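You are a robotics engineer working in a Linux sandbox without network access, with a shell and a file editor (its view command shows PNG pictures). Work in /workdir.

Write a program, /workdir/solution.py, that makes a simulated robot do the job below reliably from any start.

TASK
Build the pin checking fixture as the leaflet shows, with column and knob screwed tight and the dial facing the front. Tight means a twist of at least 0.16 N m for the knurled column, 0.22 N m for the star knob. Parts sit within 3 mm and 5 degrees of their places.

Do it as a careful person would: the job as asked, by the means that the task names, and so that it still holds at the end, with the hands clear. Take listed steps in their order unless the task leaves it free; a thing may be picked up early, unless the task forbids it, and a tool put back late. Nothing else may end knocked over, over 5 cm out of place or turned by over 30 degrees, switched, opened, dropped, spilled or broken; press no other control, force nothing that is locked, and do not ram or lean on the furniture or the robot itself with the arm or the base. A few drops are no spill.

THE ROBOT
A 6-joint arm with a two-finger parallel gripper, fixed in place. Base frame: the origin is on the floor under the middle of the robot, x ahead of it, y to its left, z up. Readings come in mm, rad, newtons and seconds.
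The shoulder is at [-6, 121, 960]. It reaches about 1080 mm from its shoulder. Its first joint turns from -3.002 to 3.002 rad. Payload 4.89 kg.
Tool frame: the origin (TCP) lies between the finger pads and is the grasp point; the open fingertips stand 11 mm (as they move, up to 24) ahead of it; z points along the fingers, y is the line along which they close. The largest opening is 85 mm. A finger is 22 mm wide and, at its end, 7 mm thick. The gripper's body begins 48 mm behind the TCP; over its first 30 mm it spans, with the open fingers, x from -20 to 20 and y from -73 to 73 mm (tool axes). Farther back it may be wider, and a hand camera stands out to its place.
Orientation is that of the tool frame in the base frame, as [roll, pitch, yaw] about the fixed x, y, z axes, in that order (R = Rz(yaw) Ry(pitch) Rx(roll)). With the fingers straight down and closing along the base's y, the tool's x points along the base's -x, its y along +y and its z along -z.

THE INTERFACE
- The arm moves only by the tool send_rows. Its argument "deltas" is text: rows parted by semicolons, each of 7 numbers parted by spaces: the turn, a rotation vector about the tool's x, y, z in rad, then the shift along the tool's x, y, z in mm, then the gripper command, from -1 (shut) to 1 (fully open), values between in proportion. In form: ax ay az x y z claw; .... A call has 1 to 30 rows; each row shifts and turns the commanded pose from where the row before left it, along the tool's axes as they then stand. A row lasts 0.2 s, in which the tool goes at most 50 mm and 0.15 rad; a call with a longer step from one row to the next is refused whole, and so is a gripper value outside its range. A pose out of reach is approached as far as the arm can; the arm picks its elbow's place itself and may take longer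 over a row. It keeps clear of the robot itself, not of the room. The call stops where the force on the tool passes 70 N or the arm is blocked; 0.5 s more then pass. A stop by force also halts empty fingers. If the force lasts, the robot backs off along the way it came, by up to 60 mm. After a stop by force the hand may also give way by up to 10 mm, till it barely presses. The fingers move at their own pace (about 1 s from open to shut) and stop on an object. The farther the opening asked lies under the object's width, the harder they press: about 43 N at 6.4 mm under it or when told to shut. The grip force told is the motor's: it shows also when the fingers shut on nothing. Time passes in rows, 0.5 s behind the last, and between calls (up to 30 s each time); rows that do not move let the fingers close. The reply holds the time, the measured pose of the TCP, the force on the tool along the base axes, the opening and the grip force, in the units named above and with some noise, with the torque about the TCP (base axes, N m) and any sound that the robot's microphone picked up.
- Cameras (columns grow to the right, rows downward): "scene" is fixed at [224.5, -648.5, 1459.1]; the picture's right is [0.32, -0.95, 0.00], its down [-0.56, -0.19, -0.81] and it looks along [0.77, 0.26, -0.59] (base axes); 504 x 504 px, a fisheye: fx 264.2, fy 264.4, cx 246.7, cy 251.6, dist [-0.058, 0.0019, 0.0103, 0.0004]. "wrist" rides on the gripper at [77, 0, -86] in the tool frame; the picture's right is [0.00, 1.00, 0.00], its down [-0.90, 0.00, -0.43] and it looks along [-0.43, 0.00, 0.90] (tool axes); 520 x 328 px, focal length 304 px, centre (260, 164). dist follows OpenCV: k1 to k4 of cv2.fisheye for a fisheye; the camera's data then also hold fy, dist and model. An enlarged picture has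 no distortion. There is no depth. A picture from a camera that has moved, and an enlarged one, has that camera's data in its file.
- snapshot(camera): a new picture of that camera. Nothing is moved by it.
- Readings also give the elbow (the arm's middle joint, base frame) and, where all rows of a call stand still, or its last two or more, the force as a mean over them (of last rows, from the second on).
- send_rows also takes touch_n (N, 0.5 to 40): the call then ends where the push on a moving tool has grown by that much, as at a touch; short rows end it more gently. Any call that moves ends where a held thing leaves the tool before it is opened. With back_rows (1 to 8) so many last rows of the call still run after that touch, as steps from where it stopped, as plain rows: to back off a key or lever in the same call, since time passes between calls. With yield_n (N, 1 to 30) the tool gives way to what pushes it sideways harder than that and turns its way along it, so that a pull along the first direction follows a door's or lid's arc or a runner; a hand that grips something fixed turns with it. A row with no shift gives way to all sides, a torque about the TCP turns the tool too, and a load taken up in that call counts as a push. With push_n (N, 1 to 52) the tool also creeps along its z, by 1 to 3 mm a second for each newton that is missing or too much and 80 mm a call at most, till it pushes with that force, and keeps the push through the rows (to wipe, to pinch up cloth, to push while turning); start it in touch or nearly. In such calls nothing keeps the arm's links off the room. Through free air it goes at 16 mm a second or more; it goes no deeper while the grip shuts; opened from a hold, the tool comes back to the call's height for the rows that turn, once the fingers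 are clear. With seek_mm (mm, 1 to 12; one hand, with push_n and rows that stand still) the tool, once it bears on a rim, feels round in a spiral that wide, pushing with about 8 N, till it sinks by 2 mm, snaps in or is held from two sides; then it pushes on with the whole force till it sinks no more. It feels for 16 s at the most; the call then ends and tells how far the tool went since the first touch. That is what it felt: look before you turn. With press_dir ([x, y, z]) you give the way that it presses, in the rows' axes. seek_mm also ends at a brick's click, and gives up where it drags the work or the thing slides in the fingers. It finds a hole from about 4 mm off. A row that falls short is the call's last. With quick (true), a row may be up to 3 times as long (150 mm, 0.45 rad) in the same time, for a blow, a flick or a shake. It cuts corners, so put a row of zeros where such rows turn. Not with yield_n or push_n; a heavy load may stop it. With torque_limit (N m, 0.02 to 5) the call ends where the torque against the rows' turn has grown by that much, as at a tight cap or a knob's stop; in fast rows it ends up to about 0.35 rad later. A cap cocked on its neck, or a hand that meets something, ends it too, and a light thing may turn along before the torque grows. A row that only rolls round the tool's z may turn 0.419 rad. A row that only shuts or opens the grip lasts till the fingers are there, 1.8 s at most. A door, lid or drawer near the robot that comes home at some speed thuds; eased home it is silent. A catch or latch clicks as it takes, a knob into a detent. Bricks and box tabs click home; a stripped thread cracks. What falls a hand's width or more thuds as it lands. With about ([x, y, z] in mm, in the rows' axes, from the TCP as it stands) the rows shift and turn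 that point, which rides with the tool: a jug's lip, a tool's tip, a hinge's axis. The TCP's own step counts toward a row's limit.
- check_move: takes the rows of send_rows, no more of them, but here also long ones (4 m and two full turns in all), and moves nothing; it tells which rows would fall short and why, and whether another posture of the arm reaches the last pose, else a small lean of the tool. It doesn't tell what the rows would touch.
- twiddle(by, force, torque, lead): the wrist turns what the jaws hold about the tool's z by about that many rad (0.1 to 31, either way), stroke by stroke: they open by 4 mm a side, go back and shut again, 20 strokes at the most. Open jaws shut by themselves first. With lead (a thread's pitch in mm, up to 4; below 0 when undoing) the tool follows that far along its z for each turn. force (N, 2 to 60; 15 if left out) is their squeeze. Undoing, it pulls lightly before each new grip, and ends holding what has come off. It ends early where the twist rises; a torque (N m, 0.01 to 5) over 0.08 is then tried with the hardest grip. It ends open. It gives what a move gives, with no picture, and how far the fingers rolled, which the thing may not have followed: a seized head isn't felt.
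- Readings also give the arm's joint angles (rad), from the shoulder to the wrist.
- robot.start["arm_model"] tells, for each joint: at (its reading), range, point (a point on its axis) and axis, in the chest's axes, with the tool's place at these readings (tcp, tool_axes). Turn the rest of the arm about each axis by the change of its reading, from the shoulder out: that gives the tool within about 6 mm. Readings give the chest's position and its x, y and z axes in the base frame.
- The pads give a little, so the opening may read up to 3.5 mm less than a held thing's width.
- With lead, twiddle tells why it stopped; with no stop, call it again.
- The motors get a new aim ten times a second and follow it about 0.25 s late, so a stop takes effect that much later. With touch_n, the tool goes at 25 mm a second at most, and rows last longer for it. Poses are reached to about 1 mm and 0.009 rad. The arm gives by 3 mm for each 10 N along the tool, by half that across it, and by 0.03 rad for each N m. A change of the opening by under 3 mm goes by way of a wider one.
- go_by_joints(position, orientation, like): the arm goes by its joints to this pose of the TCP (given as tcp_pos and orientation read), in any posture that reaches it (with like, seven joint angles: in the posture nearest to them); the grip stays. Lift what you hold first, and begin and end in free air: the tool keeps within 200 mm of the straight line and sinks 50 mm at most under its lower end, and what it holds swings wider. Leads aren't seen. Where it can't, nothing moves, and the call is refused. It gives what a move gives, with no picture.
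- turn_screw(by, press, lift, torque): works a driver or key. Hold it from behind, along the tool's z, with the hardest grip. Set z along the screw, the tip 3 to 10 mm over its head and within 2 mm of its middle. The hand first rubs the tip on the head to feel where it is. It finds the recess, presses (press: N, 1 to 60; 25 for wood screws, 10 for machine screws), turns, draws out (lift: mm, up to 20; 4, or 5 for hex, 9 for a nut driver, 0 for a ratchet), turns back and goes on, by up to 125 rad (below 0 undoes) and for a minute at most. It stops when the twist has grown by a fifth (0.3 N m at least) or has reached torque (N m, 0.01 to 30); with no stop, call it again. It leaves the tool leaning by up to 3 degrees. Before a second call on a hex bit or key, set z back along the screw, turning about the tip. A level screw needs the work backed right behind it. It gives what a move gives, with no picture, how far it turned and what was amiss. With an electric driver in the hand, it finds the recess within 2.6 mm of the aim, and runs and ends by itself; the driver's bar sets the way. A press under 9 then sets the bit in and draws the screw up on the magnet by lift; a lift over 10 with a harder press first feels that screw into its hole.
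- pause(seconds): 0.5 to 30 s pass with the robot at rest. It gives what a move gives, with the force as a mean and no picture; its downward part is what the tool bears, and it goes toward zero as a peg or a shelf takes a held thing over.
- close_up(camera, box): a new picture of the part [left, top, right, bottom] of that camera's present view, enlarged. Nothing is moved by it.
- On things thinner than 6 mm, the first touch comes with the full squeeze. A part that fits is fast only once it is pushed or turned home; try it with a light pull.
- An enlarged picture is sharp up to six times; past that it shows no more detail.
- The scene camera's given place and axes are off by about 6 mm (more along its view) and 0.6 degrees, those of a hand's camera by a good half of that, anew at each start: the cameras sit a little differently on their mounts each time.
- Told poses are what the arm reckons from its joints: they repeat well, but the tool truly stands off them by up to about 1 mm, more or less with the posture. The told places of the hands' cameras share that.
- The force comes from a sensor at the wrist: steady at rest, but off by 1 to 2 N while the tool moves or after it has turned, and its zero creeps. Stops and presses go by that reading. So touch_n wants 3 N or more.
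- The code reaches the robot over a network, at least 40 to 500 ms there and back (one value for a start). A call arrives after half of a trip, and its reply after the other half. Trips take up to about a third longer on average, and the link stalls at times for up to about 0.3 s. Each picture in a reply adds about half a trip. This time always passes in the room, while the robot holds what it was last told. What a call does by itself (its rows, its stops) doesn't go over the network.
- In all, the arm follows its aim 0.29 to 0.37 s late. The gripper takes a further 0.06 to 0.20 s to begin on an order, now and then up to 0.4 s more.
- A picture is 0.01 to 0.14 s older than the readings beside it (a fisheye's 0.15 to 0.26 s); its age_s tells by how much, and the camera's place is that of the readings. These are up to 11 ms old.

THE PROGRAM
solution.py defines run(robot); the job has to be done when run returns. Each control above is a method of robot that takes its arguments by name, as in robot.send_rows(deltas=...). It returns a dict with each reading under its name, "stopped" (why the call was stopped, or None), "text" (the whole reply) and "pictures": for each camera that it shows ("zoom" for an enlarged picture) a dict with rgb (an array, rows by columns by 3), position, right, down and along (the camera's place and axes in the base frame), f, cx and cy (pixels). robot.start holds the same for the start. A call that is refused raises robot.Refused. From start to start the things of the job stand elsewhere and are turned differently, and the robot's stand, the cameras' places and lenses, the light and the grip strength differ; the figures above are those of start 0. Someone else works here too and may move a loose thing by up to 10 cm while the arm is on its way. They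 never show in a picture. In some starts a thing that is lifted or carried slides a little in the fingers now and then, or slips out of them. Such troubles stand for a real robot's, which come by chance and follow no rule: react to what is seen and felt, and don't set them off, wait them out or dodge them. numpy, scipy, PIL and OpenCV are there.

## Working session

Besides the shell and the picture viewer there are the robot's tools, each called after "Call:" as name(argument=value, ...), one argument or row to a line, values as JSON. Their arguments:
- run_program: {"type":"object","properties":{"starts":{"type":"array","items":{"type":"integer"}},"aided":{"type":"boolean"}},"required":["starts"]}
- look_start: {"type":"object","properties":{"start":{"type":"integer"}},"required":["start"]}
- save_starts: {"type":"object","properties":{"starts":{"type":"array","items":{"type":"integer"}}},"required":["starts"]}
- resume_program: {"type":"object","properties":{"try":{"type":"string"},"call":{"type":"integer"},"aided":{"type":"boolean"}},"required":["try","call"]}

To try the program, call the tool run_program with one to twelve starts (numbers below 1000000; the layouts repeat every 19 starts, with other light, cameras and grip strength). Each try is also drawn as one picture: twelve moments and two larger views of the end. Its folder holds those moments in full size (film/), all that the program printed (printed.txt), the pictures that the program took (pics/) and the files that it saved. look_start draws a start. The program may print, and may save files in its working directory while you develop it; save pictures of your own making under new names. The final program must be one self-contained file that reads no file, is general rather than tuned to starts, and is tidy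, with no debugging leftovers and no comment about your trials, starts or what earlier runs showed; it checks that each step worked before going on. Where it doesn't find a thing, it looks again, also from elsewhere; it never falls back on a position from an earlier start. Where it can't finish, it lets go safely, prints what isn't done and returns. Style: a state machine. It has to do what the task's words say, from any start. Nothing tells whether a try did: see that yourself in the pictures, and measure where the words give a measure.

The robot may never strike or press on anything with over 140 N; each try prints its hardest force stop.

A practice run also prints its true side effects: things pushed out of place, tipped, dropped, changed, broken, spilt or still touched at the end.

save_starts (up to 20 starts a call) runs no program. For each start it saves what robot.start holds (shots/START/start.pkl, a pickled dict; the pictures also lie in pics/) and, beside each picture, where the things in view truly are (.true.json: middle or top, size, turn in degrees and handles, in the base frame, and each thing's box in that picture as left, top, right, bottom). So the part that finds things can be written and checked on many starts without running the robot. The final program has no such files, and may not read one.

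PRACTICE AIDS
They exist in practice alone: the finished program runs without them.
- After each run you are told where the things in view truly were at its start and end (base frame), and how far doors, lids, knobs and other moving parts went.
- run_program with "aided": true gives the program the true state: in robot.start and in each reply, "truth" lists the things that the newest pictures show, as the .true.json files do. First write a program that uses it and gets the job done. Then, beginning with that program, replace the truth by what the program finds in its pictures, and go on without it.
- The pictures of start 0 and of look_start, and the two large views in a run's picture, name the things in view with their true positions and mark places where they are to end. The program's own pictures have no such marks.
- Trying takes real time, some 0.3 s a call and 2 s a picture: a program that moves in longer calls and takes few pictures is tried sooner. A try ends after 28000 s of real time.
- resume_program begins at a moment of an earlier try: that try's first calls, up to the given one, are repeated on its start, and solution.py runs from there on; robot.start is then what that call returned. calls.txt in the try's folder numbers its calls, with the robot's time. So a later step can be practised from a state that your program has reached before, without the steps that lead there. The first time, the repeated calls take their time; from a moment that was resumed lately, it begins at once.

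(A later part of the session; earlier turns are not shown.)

View /workdir/pics/scenes_a.png

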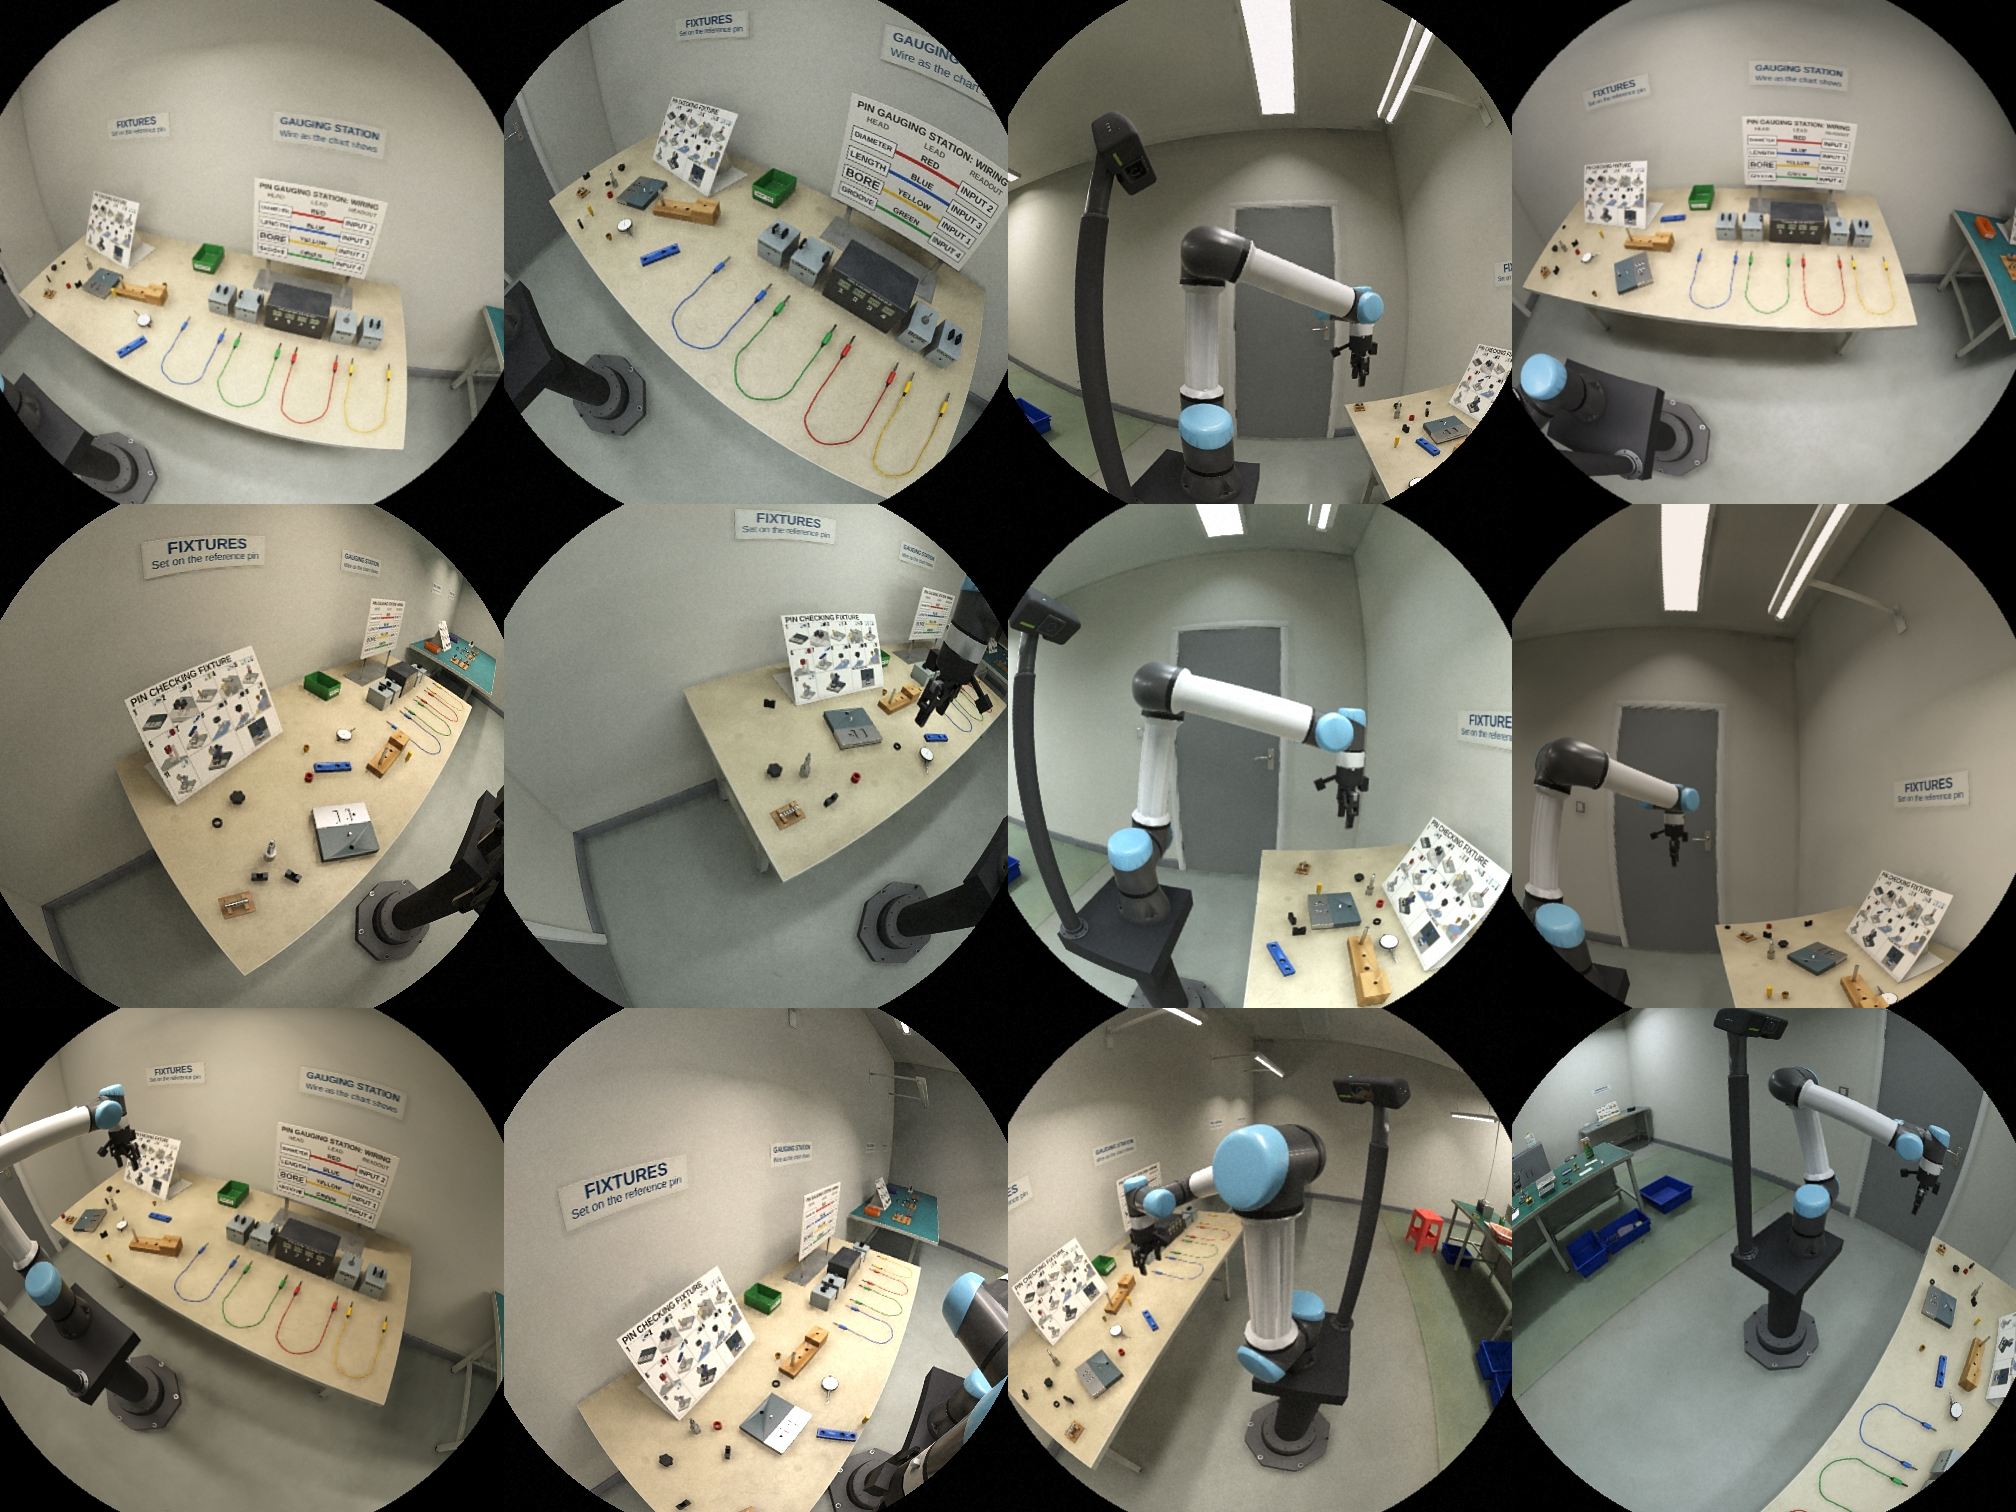

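View /workdir/pics/wrists.png

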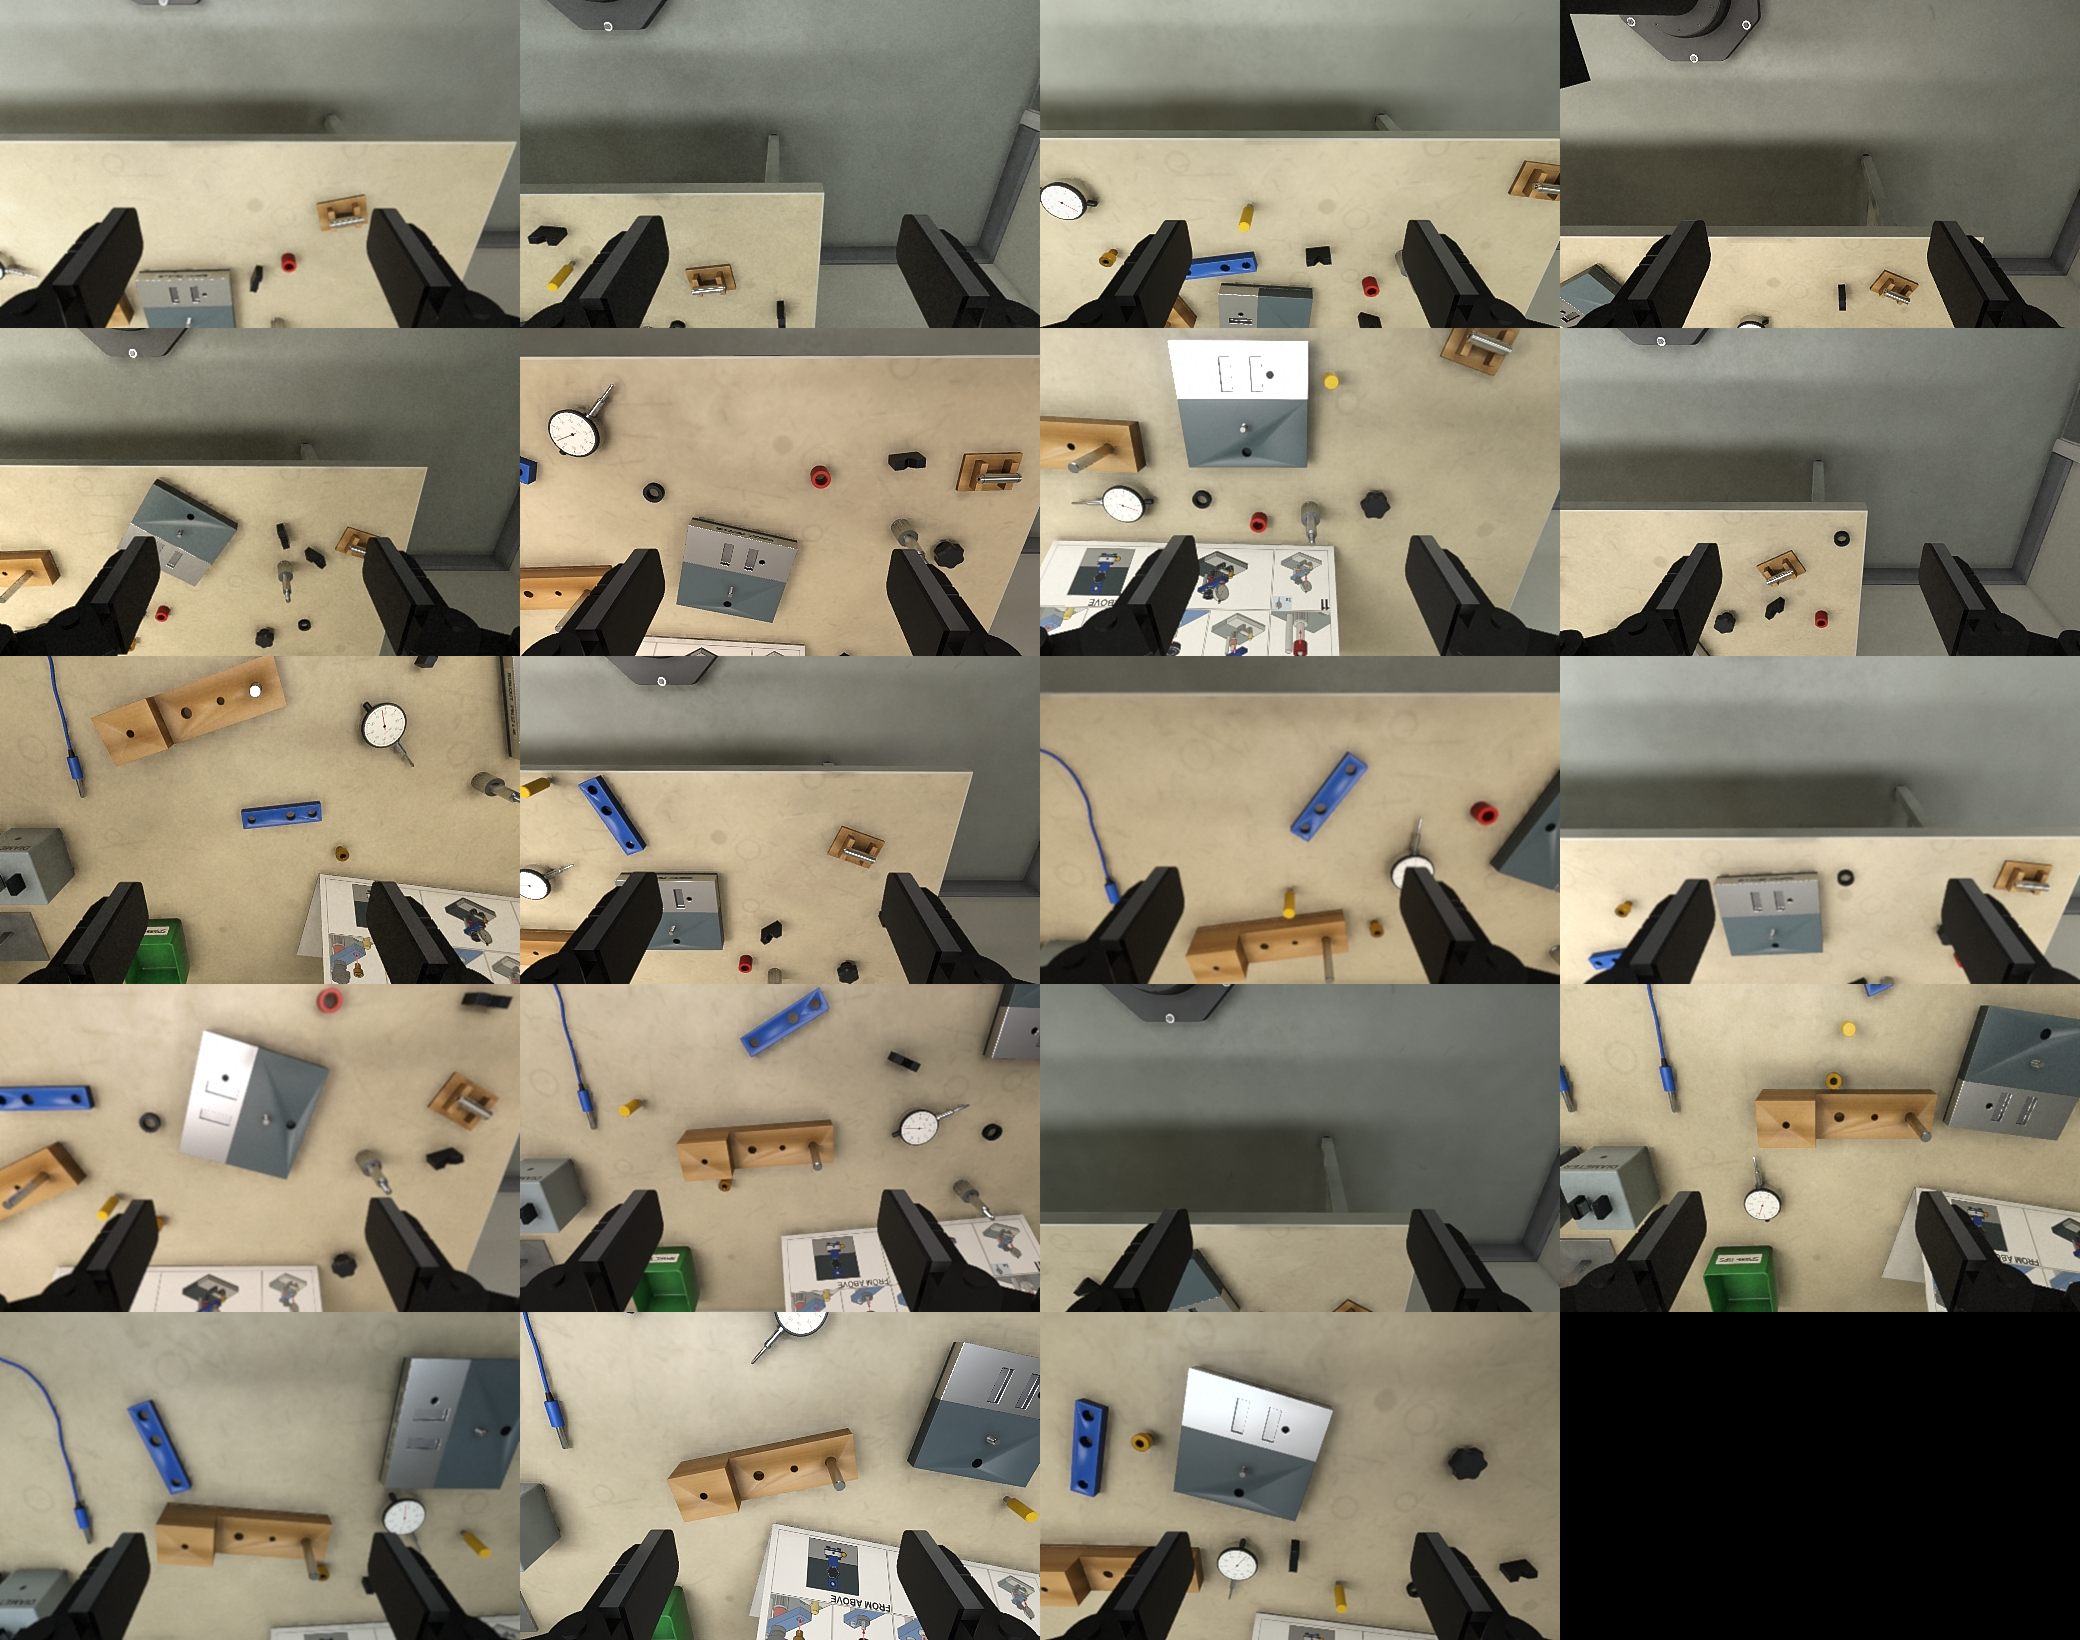

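```bash
cd /workdir; cat > motion_dev.py <<'E'
import numpy as np, cv2, pickle, time
from scipy.spatial.transform import Rotation as Rot
def Rm(o): return Rot.from_euler('xyz',o).as_matrix()
def down(yaw):
    c,s=np.cos(yaw),np.sin(yaw)
    return np.array([[c,-s,0],[s,c,0],[0,0,1]])@np.diag([-1.,1,-1])
class Arm:
    def __init__(s,robot):
        s.r=robot; s.last=robot.start; s.p=np.array(s.last['tcp_pos'],float); s.R=Rm(s.last['orientation']); s.g=1
    def move(s,p,R=None,g=None,step=45,astep=.14,**kw):
        R=s.R if R is None else R
        if g is not None: s.g=g
        p=np.array(p,float)
        rv=Rot.from_matrix(s.R.T@R).as_rotvec()
        n=int(max(1,np.ceil(np.linalg.norm(p-s.p)/step),np.ceil(np.linalg.norm(rv)/astep)))
        d=(p-s.p)/n; rows=[]; Rc=s.R
        for i in range(n):
            rows.append(' '.join('%.5f'%v for v in [*(rv/n),*(Rc.T@d),s.g])); Rc=Rc@Rot.from_rotvec(rv/n).as_matrix()
        for i in range(0,n,30):
            s.last=s.r.send_rows(deltas=';'.join(rows[i:i+30]),**kw)
        s.p=p; s.R=R
        return s.last
def save(name,pic): cv2.imwrite(name+'.png',pic['rgb'][:,:,::-1]); pickle.dump(pic,open(name+'.pkl','wb'))
E
cat motion_dev.py > solution.py; cat >> solution.py <<'E'
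def run(robot):
    a=Arm(robot)
    # leaflet of start 6
    R=down(0)@Rot.from_rotvec([0,-np.radians(38),0]).as_matrix()
    print(R)
    r=a.move([560,15,1010],R)
    print(r['text']); print(r.keys(), r['pictures'].keys())
    r=robot.snapshot(camera='wrist'); print(r['text'])
    for b in ([0,0,520,328],[60,20,260,160],[260,20,460,160],[60,120,260,260],[260,120,460,260]):
        r=robot.close_up(camera='wrist',box=b); print(r['text'], {k:(v.shape if k=='rgb' else v) for k,v in r['pictures']['zoom'].items()})
E
```

```text
(no output)
```

Call:
run_program(
  starts=[6],
)

```text
start 6: the program ran to its end; ended at 6 s after 7 calls; force stops 0; side effects: none; picture: runs/002_start6/film.png
truly, at the start (base frame, mm): fixture base middle [594.0, 110.0, 759.0], turned -90.0 degrees; vee block middle [485.0, 22.0, 753.0], turned -86.0 degrees; vee block middle [468.0, 77.0, 753.0], turned 19.0 degrees; reference pin middle [524.0, 377.0, 763.0], turned -18.0 degrees; end stop middle [561.0, 209.0, 764.0], turned -26.0 degrees; guide rod middle [641.0, -59.0, 788.0], turned -93.0 degrees; height sleeve middle [755.0, 117.0, 750.0], turned -156.0 degrees; gauge arm middle [434.0, -77.0, 747.0], turned -157.0 degrees; thick washer middle [721.0, 39.0, 744.0], turned -54.0 degrees; brass bush middle [633.0, -292.0, 751.0], turned 110.0 degrees; dial gauge middle [723.0, -85.0, 750.0], turned 1.0 degrees; knurled column middle [739.0, 190.0, 783.0], turned 142.0 degrees; star knob middle [724.0, 279.0, 752.0], turned 87.0 degrees; pin cradle middle [524.0, 377.0, 750.0], turned -108.0 degrees; leaflet middle [892.0, 15.0, 873.0], turned -91.0 degrees; parts block middle [636.0, -138.0, 767.0], turned -93.0 degrees
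truly, at the end (base frame, mm): fixture base middle [594.0, 110.0, 759.0], turned -90.0 degrees; vee block middle [485.0, 22.0, 753.0], turned -86.0 degrees; vee block middle [468.0, 77.0, 753.0], turned 19.0 degrees; end stop middle [561.0, 209.0, 764.0], turned -26.0 degrees; guide rod middle [641.0, -59.0, 788.0], turned -93.0 degrees; height sleeve middle [755.0, 117.0, 750.0], turned -156.0 degrees; gauge arm middle [434.0, -77.0, 747.0], turned -157.0 degrees; thick washer middle [721.0, 39.0, 744.0], turned -54.0 degrees; brass bush middle [633.0, -292.0, 751.0], turned 110.0 degrees; dial gauge middle [723.0, -85.0, 750.0], turned 1.0 degrees; knurled column middle [739.0, 190.0, 783.0], turned 142.0 degrees; star knob middle [724.0, 279.0, 752.0], turned 87.0 degrees; parts block middle [636.0, -138.0, 767.0], turned -93.0 degrees; leaflet middle [892.0, 15.0, 873.0], turned -91.0 degrees; pin cradle middle [524.0, 377.0, 750.0], turned -108.0 degrees
[[-0.78801075  0.          0.61566148]
 [ 0.          1.          0.        ]
 [-0.61566148  0.         -0.78801075]]
time: 2.0
tcp_pos: [560.1, 15.3, 1010.4]
orientation: [3.138, 0.662, 3.138]
wrist_force: [-3.6, 0.3, 3.3]
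wrist_torque: [-0.06, -0.08, -0.05]
width: 85.1
finger_force: 0.0
joint angles: [-0.349, -0.161, 0.0, 2.381, 2.852, 1.358, -0.278]
elbow: [-1.1, 29.9, 1380.0]
joints allow a turn about the tool's z of: [3.316, -2.618]
chest position: [0.2, -0.0, 959.8]
chest axes: [[1.0, 0.0, 0.0], [0.0, 1.0, 0.0], [0.0, 0.0, 1.0]]
dict_keys(['stopped', 'text', 'time', 'tcp_pos', 'orientation', 'wrist_force', 'wrist_torque', 'width', 'finger_force', 'joint angles', 'elbow', "joints allow a turn about the tool's z of", 'chest position', 'chest axes', 'pictures']) dict_keys([])
taken
1.00 times; it has an f, cx and cy of its own {'position': array([ 445.8,   15. , 1030.9]), 'right': array([2.1e-03, 1.0e+00, 8.0e-04]), 'down': array([ 0.4489, -0.0016,  0.8936]), 'along': array([ 0.8936, -0.0015, -0.4489]), 'f': 303.9, 'cx': 260.0, 'cy': 164.0, 'age_s': 0.039, 'rgb': (328, 520, 3)}
2.34 times; it has an f, cx and cy of its own {'position': array([ 445.8,   15. , 1030.9]), 'right': array([2.1e-03, 1.0e+00, 8.0e-04]), 'down': array([ 0.4489, -0.0016,  0.8937]), 'along': array([ 0.8937, -0.0015, -0.4489]), 'f': 712.1, 'cx': 494.3, 'cy': 337.4, 'age_s': 0.036, 'rgb': (328, 520, 3)}
2.34 times; it has an f, cx and cy of its own {'position': array([ 445.8,   15. , 1030.9]), 'right': array([2.1e-03, 1.0e+00, 8.0e-04]), 'down': array([ 0.4489, -0.0017,  0.8936]), 'along': array([ 0.8936, -0.0015, -0.4489]), 'f': 712.1, 'cx': 25.7, 'cy': 337.4, 'age_s': 0.046, 'rgb': (328, 520, 3)}
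2.34 times; it has an f, cx and cy of its own {'position': array([ 445.8,   15. , 1030.9]), 'right': array([2.1e-03, 1.0e+00, 8.0e-04]), 'down': array([ 0.4489, -0.0016,  0.8936]), 'along': array([ 0.8936, -0.0015, -0.4489]), 'f': 712.1, 'cx': 494.3, 'cy': 103.1, 'age_s': 0.026, 'rgb': (328, 520, 3)}
2.34 times; it has an f, cx and cy of its own {'position': array([ 445.8,   15. , 1030.9]), 'right': array([2.1e-03, 1.0e+00, 8.0e-04]), 'down': array([ 0.4489, -0.0017,  0.8936]), 'along': array([ 0.8936, -0.0015, -0.4489]), 'f': 712.1, 'cx': 25.7, 'cy': 103.1, 'age_s': 0.043, 'rgb': (328, 520, 3)}
```

```bash
cd /workdir; ls -R runs/002_start6; cat runs/002_start6/calls.txt
```

```text
runs/002_start6:
calls.txt
film
film.png
pics
printed.txt
solution.py

runs/002_start6/film:
00_0s.png
01_0s.png
02_0s.png
03_5s.png
04_5s.png
05_5s.png
06_5s.png
07_5s.png
08_5s.png
09_6s.png
10_6s.png
11_6s.png

runs/002_start6/pics:
000_scene.json
000_scene.png
000_wrist.json
000_wrist.png
002_wrist.json
002_wrist.png
003_zoom.json
003_zoom.png
004_zoom.json
004_zoom.png
005_zoom.json
005_zoom.png
006_zoom.json
006_zoom.png
008_zoom.json
008_zoom.png
1 2.0 s send_rows
2 2.5 s snapshot
3 3.2 s close_up
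4 3.8 s close_up
5 4.4 s close_up
6 5.1 s close_up
7 5.8 s close_up
```

View /workdir/runs/002_start6/pics/002_wrist.png

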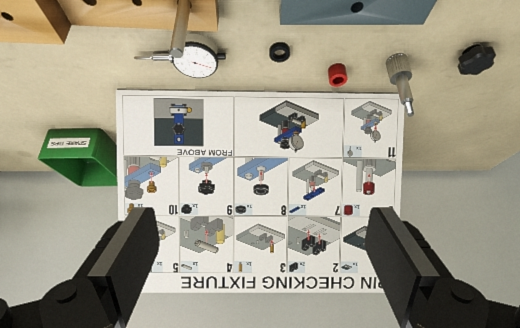

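```bash
cd /workdir; cat motion_dev.py > solution.py; cat >> solution.py <<'E'
def run(robot):
    a=Arm(robot)
    R=down(0)@Rot.from_rotvec([0,-np.radians(45),0]).as_matrix()
    r=a.move([590,15,1040],R)
    r=robot.snapshot(camera='wrist'); pic=r['pictures']['wrist']; save('full',pic)
    W,H=300,190
    k=0
    for j in range(5):
        for i in range(4):
            x=110+i*75; y=10+j*44
            r=robot.close_up(camera='wrist',box=[x,y,x+87,y+55]); save('z%02d'%k,r['pictures']['zoom']); k+=1
E
```

```text
(no output)
```

Call:
run_program(
  starts=[6],
)

```text
start 6: the program ran to its end; ended at 16 s after 22 calls; force stops 0; side effects: none; picture: runs/003_start6/film.png
truly, at the start (base frame, mm): fixture base middle [594.0, 110.0, 759.0], turned -90.0 degrees; vee block middle [485.0, 22.0, 753.0], turned -86.0 degrees; vee block middle [468.0, 77.0, 753.0], turned 19.0 degrees; reference pin middle [524.0, 377.0, 763.0], turned -18.0 degrees; end stop middle [561.0, 209.0, 764.0], turned -26.0 degrees; guide rod middle [641.0, -59.0, 788.0], turned -93.0 degrees; height sleeve middle [755.0, 117.0, 750.0], turned -156.0 degrees; gauge arm middle [434.0, -77.0, 747.0], turned -157.0 degrees; thick washer middle [721.0, 39.0, 744.0], turned -54.0 degrees; brass bush middle [633.0, -292.0, 751.0], turned 110.0 degrees; dial gauge middle [723.0, -85.0, 750.0], turned 1.0 degrees; knurled column middle [739.0, 190.0, 783.0], turned 142.0 degrees; star knob middle [724.0, 279.0, 752.0], turned 87.0 degrees; pin cradle middle [524.0, 377.0, 750.0], turned -108.0 degrees; leaflet middle [892.0, 15.0, 873.0], turned -91.0 degrees; parts block middle [636.0, -138.0, 767.0], turned -93.0 degrees
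truly, at the end (base frame, mm): fixture base middle [594.0, 110.0, 759.0], turned -90.0 degrees; vee block middle [485.0, 22.0, 753.0], turned -86.0 degrees; vee block middle [468.0, 77.0, 753.0], turned 19.0 degrees; end stop middle [561.0, 209.0, 764.0], turned -26.0 degrees; guide rod middle [641.0, -59.0, 788.0], turned -93.0 degrees; height sleeve middle [755.0, 117.0, 750.0], turned -156.0 degrees; gauge arm middle [434.0, -77.0, 747.0], turned -157.0 degrees; thick washer middle [721.0, 39.0, 744.0], turned -54.0 degrees; brass bush middle [633.0, -292.0, 751.0], turned 110.0 degrees; dial gauge middle [723.0, -85.0, 750.0], turned 1.0 degrees; knurled column middle [739.0, 190.0, 783.0], turned 142.0 degrees; star knob middle [724.0, 279.0, 752.0], turned 87.0 degrees; parts block middle [636.0, -138.0, 767.0], turned -93.0 degrees; leaflet middle [892.0, 15.0, 873.0], turned -91.0 degrees
```

```bash
cd /workdir; ls runs/003_start6; cat > st.py <<'E'
import pickle,numpy as np,cv2,glob
d='runs/003_start6/'
fs=sorted(glob.glob(d+'**/z[0-9][0-9].pkl',recursive=True))
S=6;x0,y0=110,10
out=np.zeros((235*S,315*S,3),np.uint8)
for f in fs:
    p=pickle.load(open(f,'rb')); k=S*303.9/p['f']
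    M=np.array([[k,0,(260-x0)*S-k*p['cx']],[0,k,(164-y0)*S-k*p['cy']]])
    w=cv2.warpAffine(p['rgb'],M,out.shape[1::-1]); m=cv2.warpAffine(np.ones(p['rgb'].shape[:2],np.float32),M,out.shape[1::-1])>.999
    out[m]=w[m]
cv2.imwrite('pics/leaflet.png',out[::-1,::-1,::-1])
E
python3 st.py
```

```text
calls.txt
film
film.png
full.pkl
full.png
pics
printed.txt
solution.py
z00.pkl
z00.png
z01.pkl
z01.png
z02.pkl
z02.png
z03.pkl
z03.png
z04.pkl
z04.png
z05.pkl
z05.png
z06.pkl
z06.png
z07.pkl
z07.png
z08.pkl
z08.png
z09.pkl
z09.png
z10.pkl
z10.png
z11.pkl
z11.png
z12.pkl
z12.png
z13.pkl
z13.png
z14.pkl
z14.png
z15.pkl
z15.png
z16.pkl
z16.png
z17.pkl
z17.png
z18.pkl
z18.png
z19.pkl
z19.png
```

View /workdir/pics/leaflet.png

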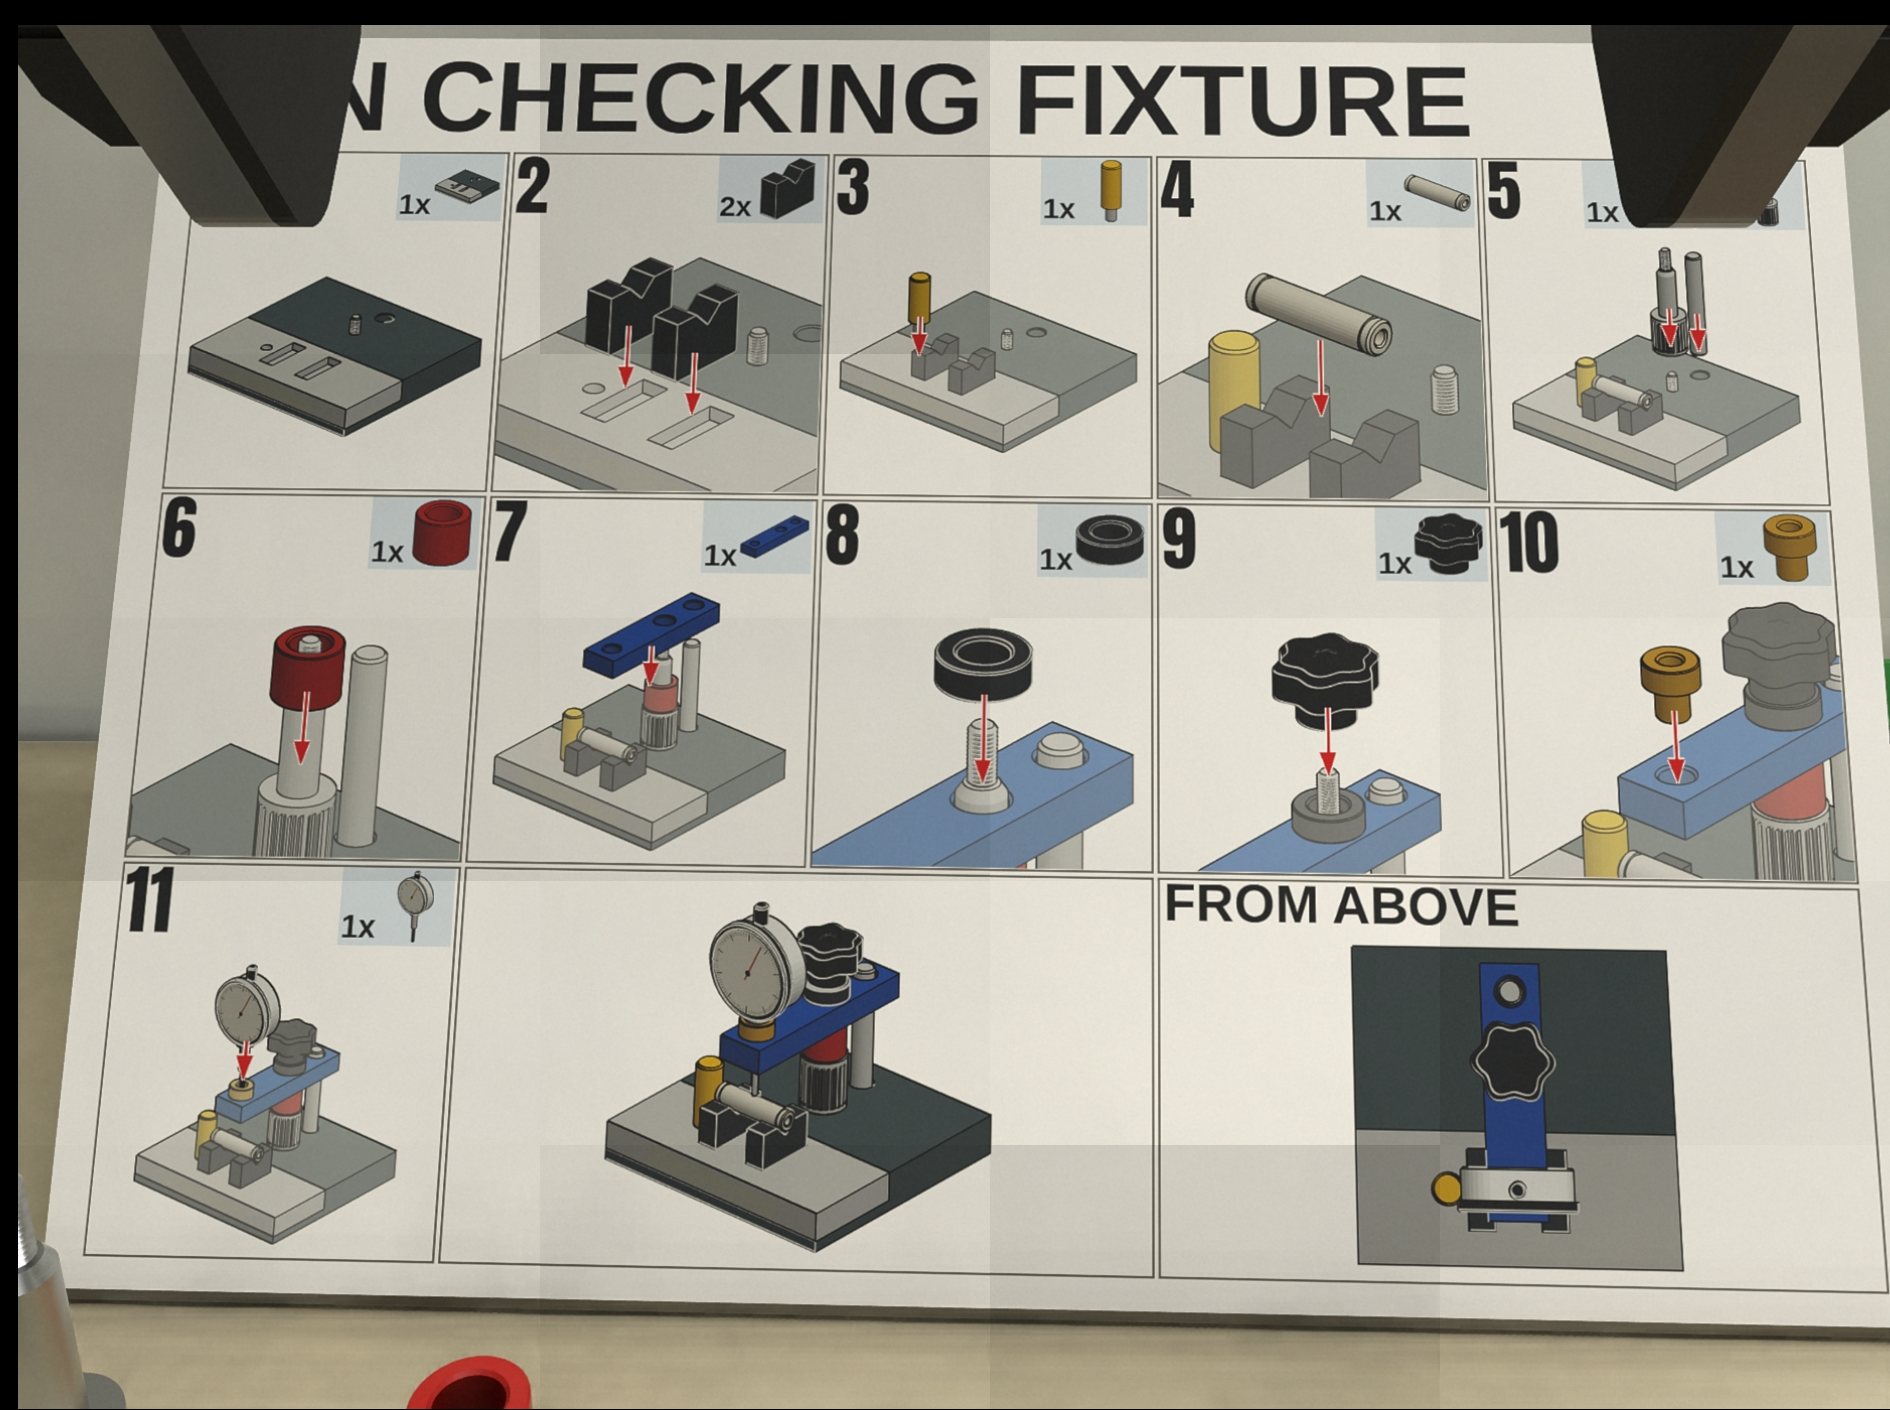

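```bash
cd /workdir
python3 -c "
import pickle,numpy as np
from motion_dev import *
np.set_printoptions(precision=3,suppress=True)
for s in list(range(19)):
    d=pickle.load(open(f'shots/{s}/start.pkl','rb')); w=d['pictures']['wrist']; R=Rm(d['orientation'])
    print(s,R.T@(w['position']-d['tcp_pos']),R.T@w['along'],R.T@w['right'],w['f'],w['cx'],w['cy'],w.get('dist'),w.get('model'))
"
cat motion_dev.py > solution.py; cat >> solution.py <<'E'
import json
def proj(pic,P):
    d=np.asarray(P,float)-pic['position']; z=d@pic['along']
    return np.array([pic['cx']+pic['f']*(d@pic['right'])/z, pic['cy']+pic['f']*(d@pic['down'])/z])
def run(robot):
    a=Arm(robot)
    T={'base':([594,110,759],170),'vee':([485,22,753],60),'pin':([524,377,755],70),'stop':([561,209,764],65),'rod':([641,-59,788],110),'sleeve':([755,117,750],45),'arm':([434,-77,747],110),'washer':([721,39,744],40),'bush':([633,-292,751],40),'dial':([723,-85,750],100),'column':([739,190,783],100),'knob':([724,279,752],50),'block':([636,-138,767],160)}
    cam=np.array([77,0,-86.])
    for n,(P,sz) in T.items():
        P=np.array(P,float)
        for v,(tilt,dist) in enumerate(((-25.5,260),(35,270))):
            R=down(0)@Rot.from_rotvec([0,-np.radians(tilt),0]).as_matrix()
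            al=R@np.array([-.43,0,.903])
            p=P-al*dist-R@cam
            r=a.move(p,R); robot.pause(seconds=.5)
            h=min(164,sz/2*304/dist); w=h*520/328
            r=robot.close_up(camera='wrist',box=[260-w,164-h,260+w,164+h]); save('%s%d'%(n,v),r['pictures']['zoom'])
            if n=='base' and v==0: print(r['text']); print(json.dumps(r.get('truth')))
E
```

```text
0 [ 76.501  -0.804 -85.6  ] [-0.43   0.001  0.903] [-0.001  1.    -0.001] 303.9 260.0 164.0 None None
1 [ 77.4     0.381 -86.1  ] [-0.431  0.001  0.902] [-0.002  1.    -0.002] 303.9 260.0 164.0 None None
2 [ 76.275  -1.134 -85.644] [-0.428  0.001  0.904] [-0.001  1.    -0.001] 303.9 260.0 164.0 None None
3 [ 76.401  -0.991 -85.699] [-0.431 -0.     0.903] [-0.001  1.    -0.   ] 303.9 260.0 164.0 None None
4 [ 77.2     0.804 -85.8  ] [-0.431 -0.001  0.902] [-0.     1.     0.001] 303.9 260.0 164.0 None None
5 [ 77.729   0.589 -85.955] [-0.431  0.001  0.903] [ 0.001  1.    -0.001] 303.9 260.0 164.0 None None
6 [ 77.3    -0.681 -85.8  ] [-0.43  -0.     0.903] [0.001 1.    0.   ] 303.9 260.0 164.0 None None
7 [ 76.301  -0.712 -83.2  ] [-0.43   0.002  0.903] [ 0.002  1.    -0.001] 303.9 260.0 164.0 None None
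8 [ 76.702  -0.927 -85.601] [-0.43  -0.001  0.903] [-0.     1.     0.001] 303.9 260.0 164.0 None None
9 [ 75.6     0.217 -86.   ] [-0.43   0.     0.903] [ 0.001  1.    -0.   ] 303.9 260.0 164.0 None None
10 [ 75.901   0.328 -85.6  ] [-0.429  0.001  0.903] [-0.     1.    -0.001] 303.9 260.0 164.0 None None
11 [ 77.7     0.61  -85.601] [-0.432 -0.002  0.902] [-0.001  1.     0.002] 303.9 260.0 164.0 None None
12 [ 76.429  -0.704 -85.853] [-0.431 -0.     0.902] [-0.001  1.    -0.   ] 303.9 260.0 164.0 None None
13 [ 76.001   0.904 -85.801] [-0.429 -0.     0.903] [-0.  1.  0.] 303.9 260.0 164.0 None None
14 [ 76.401  -0.843 -85.7  ] [-0.429 -0.002  0.903] [-0.     1.     0.002] 303.9 260.0 164.0 None None
15 [ 75.7    0.82 -85.9 ] [-0.43  -0.001  0.903] [-0.     1.     0.001] 303.9 260.0 164.0 None None
16 [ 77.574  -0.653 -85.943] [-0.43  -0.     0.903] [0.001 1.    0.001] 303.9 260.0 164.0 None None
17 [ 77.329  -0.428 -85.955] [-0.43  -0.     0.903] [0. 1. 0.] 303.9 260.0 164.0 None None
18 [ 76.7    -0.918 -85.901] [-0.432  0.     0.902] [-0.002  1.    -0.001] 303.9 260.0 164.0 None None
```

Call:
run_program(
  starts=[6],
  aided=true,
)

```text
start 6: the program ran to its end; ended at 128 s after 78 calls; force stops 0; side effects: gw blue lead b was pushed out of place; gw blue lead a was pushed out of place; picture: runs/004_start6/film.png
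truly, at the start (base frame, mm): fixture base middle [594.0, 110.0, 759.0], turned -90.0 degrees; vee block middle [485.0, 22.0, 753.0], turned -86.0 degrees; vee block middle [468.0, 77.0, 753.0], turned 19.0 degrees; reference pin middle [524.0, 377.0, 763.0], turned -18.0 degrees; end stop middle [561.0, 209.0, 764.0], turned -26.0 degrees; guide rod middle [641.0, -59.0, 788.0], turned -93.0 degrees; height sleeve middle [755.0, 117.0, 750.0], turned -156.0 degrees; gauge arm middle [434.0, -77.0, 747.0], turned -157.0 degrees; thick washer middle [721.0, 39.0, 744.0], turned -54.0 degrees; brass bush middle [633.0, -292.0, 751.0], turned 110.0 degrees; dial gauge middle [723.0, -85.0, 750.0], turned 1.0 degrees; knurled column middle [739.0, 190.0, 783.0], turned 142.0 degrees; star knob middle [724.0, 279.0, 752.0], turned 87.0 degrees; pin cradle middle [524.0, 377.0, 750.0], turned -108.0 degrees; leaflet middle [892.0, 15.0, 873.0], turned -91.0 degrees; parts block middle [636.0, -138.0, 767.0], turned -93.0 degrees
truly, at the end (base frame, mm): fixture base middle [563.0, 54.0, 759.0], turned -137.0 degrees; height sleeve middle [755.0, 117.0, 750.0], turned -156.0 degrees; gauge arm middle [434.0, -77.0, 747.0], turned -157.0 degrees; thick washer middle [721.0, 39.0, 744.0], turned -54.0 degrees; dial gauge middle [692.0, -94.0, 750.0], turned 29.0 degrees; knurled column middle [558.0, 202.0, 750.0], turned 52.0 degrees; star knob middle [709.0, 321.0, 752.0], turned 63.0 degrees; parts block middle [666.0, -443.0, 770.0], turned -117.0 degrees
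1.65 times; it has an f, cx and cy of its own
[{"name": "fixture base", "centre": [594.0, 110.0, 759.0], "size": [150.0, 144.0, 38.0], "yaw": -90.0, "tilt": 0, "foot_top_z": [740.0, 778.0]}, {"name": "vee block", "centre": [485.0, 22.0, 753.0], "size": [12.0, 36.0, 26.0], "yaw": -86.0, "tilt": 0, "foot_top_z": [740.0, 766.0]}, {"name": "vee block", "centre": [468.0, 77.0, 753.0], "size": [12.0, 36.0, 26.0], "yaw": 19.0, "tilt": 0, "foot_top_z": [740.0, 766.0]}, {"name": "reference pin", "centre": [524.0, 377.0, 763.0], "size": [12.0, 12.0, 48.0], "yaw": -18.0, "tilt": 90, "foot_top_z": [757.0, 770.0]}, {"name": "end stop", "centre": [561.0, 209.0, 764.0], "size": [15.0, 15.0, 49.0], "yaw": -26.0, "tilt": 0, "foot_top_z": [740.0, 789.0]}, {"name": "guide rod", "centre": [641.0, -59.0, 788.0], "size": [12.0, 12.0, 85.0], "yaw": -93.0, "tilt": 0, "foot_top_z": [746.0, 831.0]}, {"name": "height sleeve", "centre": [755.0, 117.0, 750.0], "size": [24.0, 24.0, 20.0], "yaw": -156.0, "tilt": 0, "foot_top_z": [740.0, 760.0]}, {"name": "gauge arm", "centre": [434.0, -77.0, 747.0], "size": [28.0, 117.0, 14.0], "yaw": -157.0, "tilt": 0, "foot_top_z": [740.0, 754.0]}, {"name": "thick washer", "centre": [721.0, 39.0, 744.0], "size": [26.0, 26.0, 9.0], "yaw": -54.0, "tilt": 0, "foot_top_z": [740.0, 749.0]}, {"name": "brass bush", "centre": [633.0, -292.0, 751.0], "size": [20.0, 20.0, 22.0], "yaw": 110.0, "tilt": 0, "foot_top_z": [740.0, 762.0]}, {"name": "dial gauge", "centre": [723.0, -85.0, 750.0], "size": [56.0, 20.0, 114.0], "yaw": 1.0, "tilt": 90, "foot_top_z": [740.0, 760.0]}, {"name": "knurled column", "centre": [739.0, 190.0, 783.0], "size": [26.0, 26.0, 86.0], "yaw": 142.0, "tilt": 0, "foot_top_z": [740.0, 826.0]}, {"name": "star knob", "centre": [724.0, 279.0, 752.0], "size": [39.0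, 34.0, 25.0], "yaw": 87.0, "tilt": 0, "foot_top_z": [740.0, 765.0]}, {"name": "leaflet", "centre": [892.0, 15.0, 873.0], "size": [420.0, 193.0, 265.0], "yaw": -91.0, "tilt": 0, "foot_top_z": [740.0, 1005.0]}, {"name": "parts block", "centre": [636.0, -138.0, 767.0], "size": [220.0, 60.0, 54.0], "yaw": -93.0, "tilt": 0, "foot_top_z": [740.0, 794.0]}, {"name": "pin cradle", "centre": [524.0, 377.0, 750.0], "size": [70.0, 50.0, 20.0], "yaw": -108.0, "tilt": 0, "foot_top_z": [740.0, 760.0]}]
```

```bash
cd /workdir; cat > mont.py <<'E'
import sys,cv2,numpy as np
def mont(files,out,cols=4,scale=1.0,flip=False,label=True):
    ims=[]
    for f in files:
        im=cv2.imread(f) if isinstance(f,str) else f
        if flip: im=im[::-1,::-1].copy()
        if scale!=1: im=cv2.resize(im,None,fx=scale,fy=scale,interpolation=cv2.INTER_AREA)
        if label and isinstance(f,str): cv2.putText(im,f.split('/')[-1][:-4],(3,14),0,.5,(0,0,255),1)
        ims.append(im)
    h=max(i.shape[0] for i in ims); w=max(i.shape[1] for i in ims)
    ims=[cv2.copyMakeBorder(i,0,h-i.shape[0],0,w-i.shape[1],0) for i in ims]
    while len(ims)%cols: ims.append(ims[0]*0)
    cv2.imwrite(out,np.vstack([np.hstack(ims[i:i+cols]) for i in range(0,len(ims),cols)]))
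if __name__=='__main__':
    mont(sys.argv[4:],sys.argv[1],int(sys.argv[2]),float(sys.argv[3]))
E
python3 -c "
from mont import *
n='base vee pin stop rod sleeve arm washer bush dial column knob'.split()
mont([f'runs/004_start6/{a}{v}.png' for a in n for v in (0,1)],'pics/m.png',4,0.9,True)"
```

```text
(no output)
```

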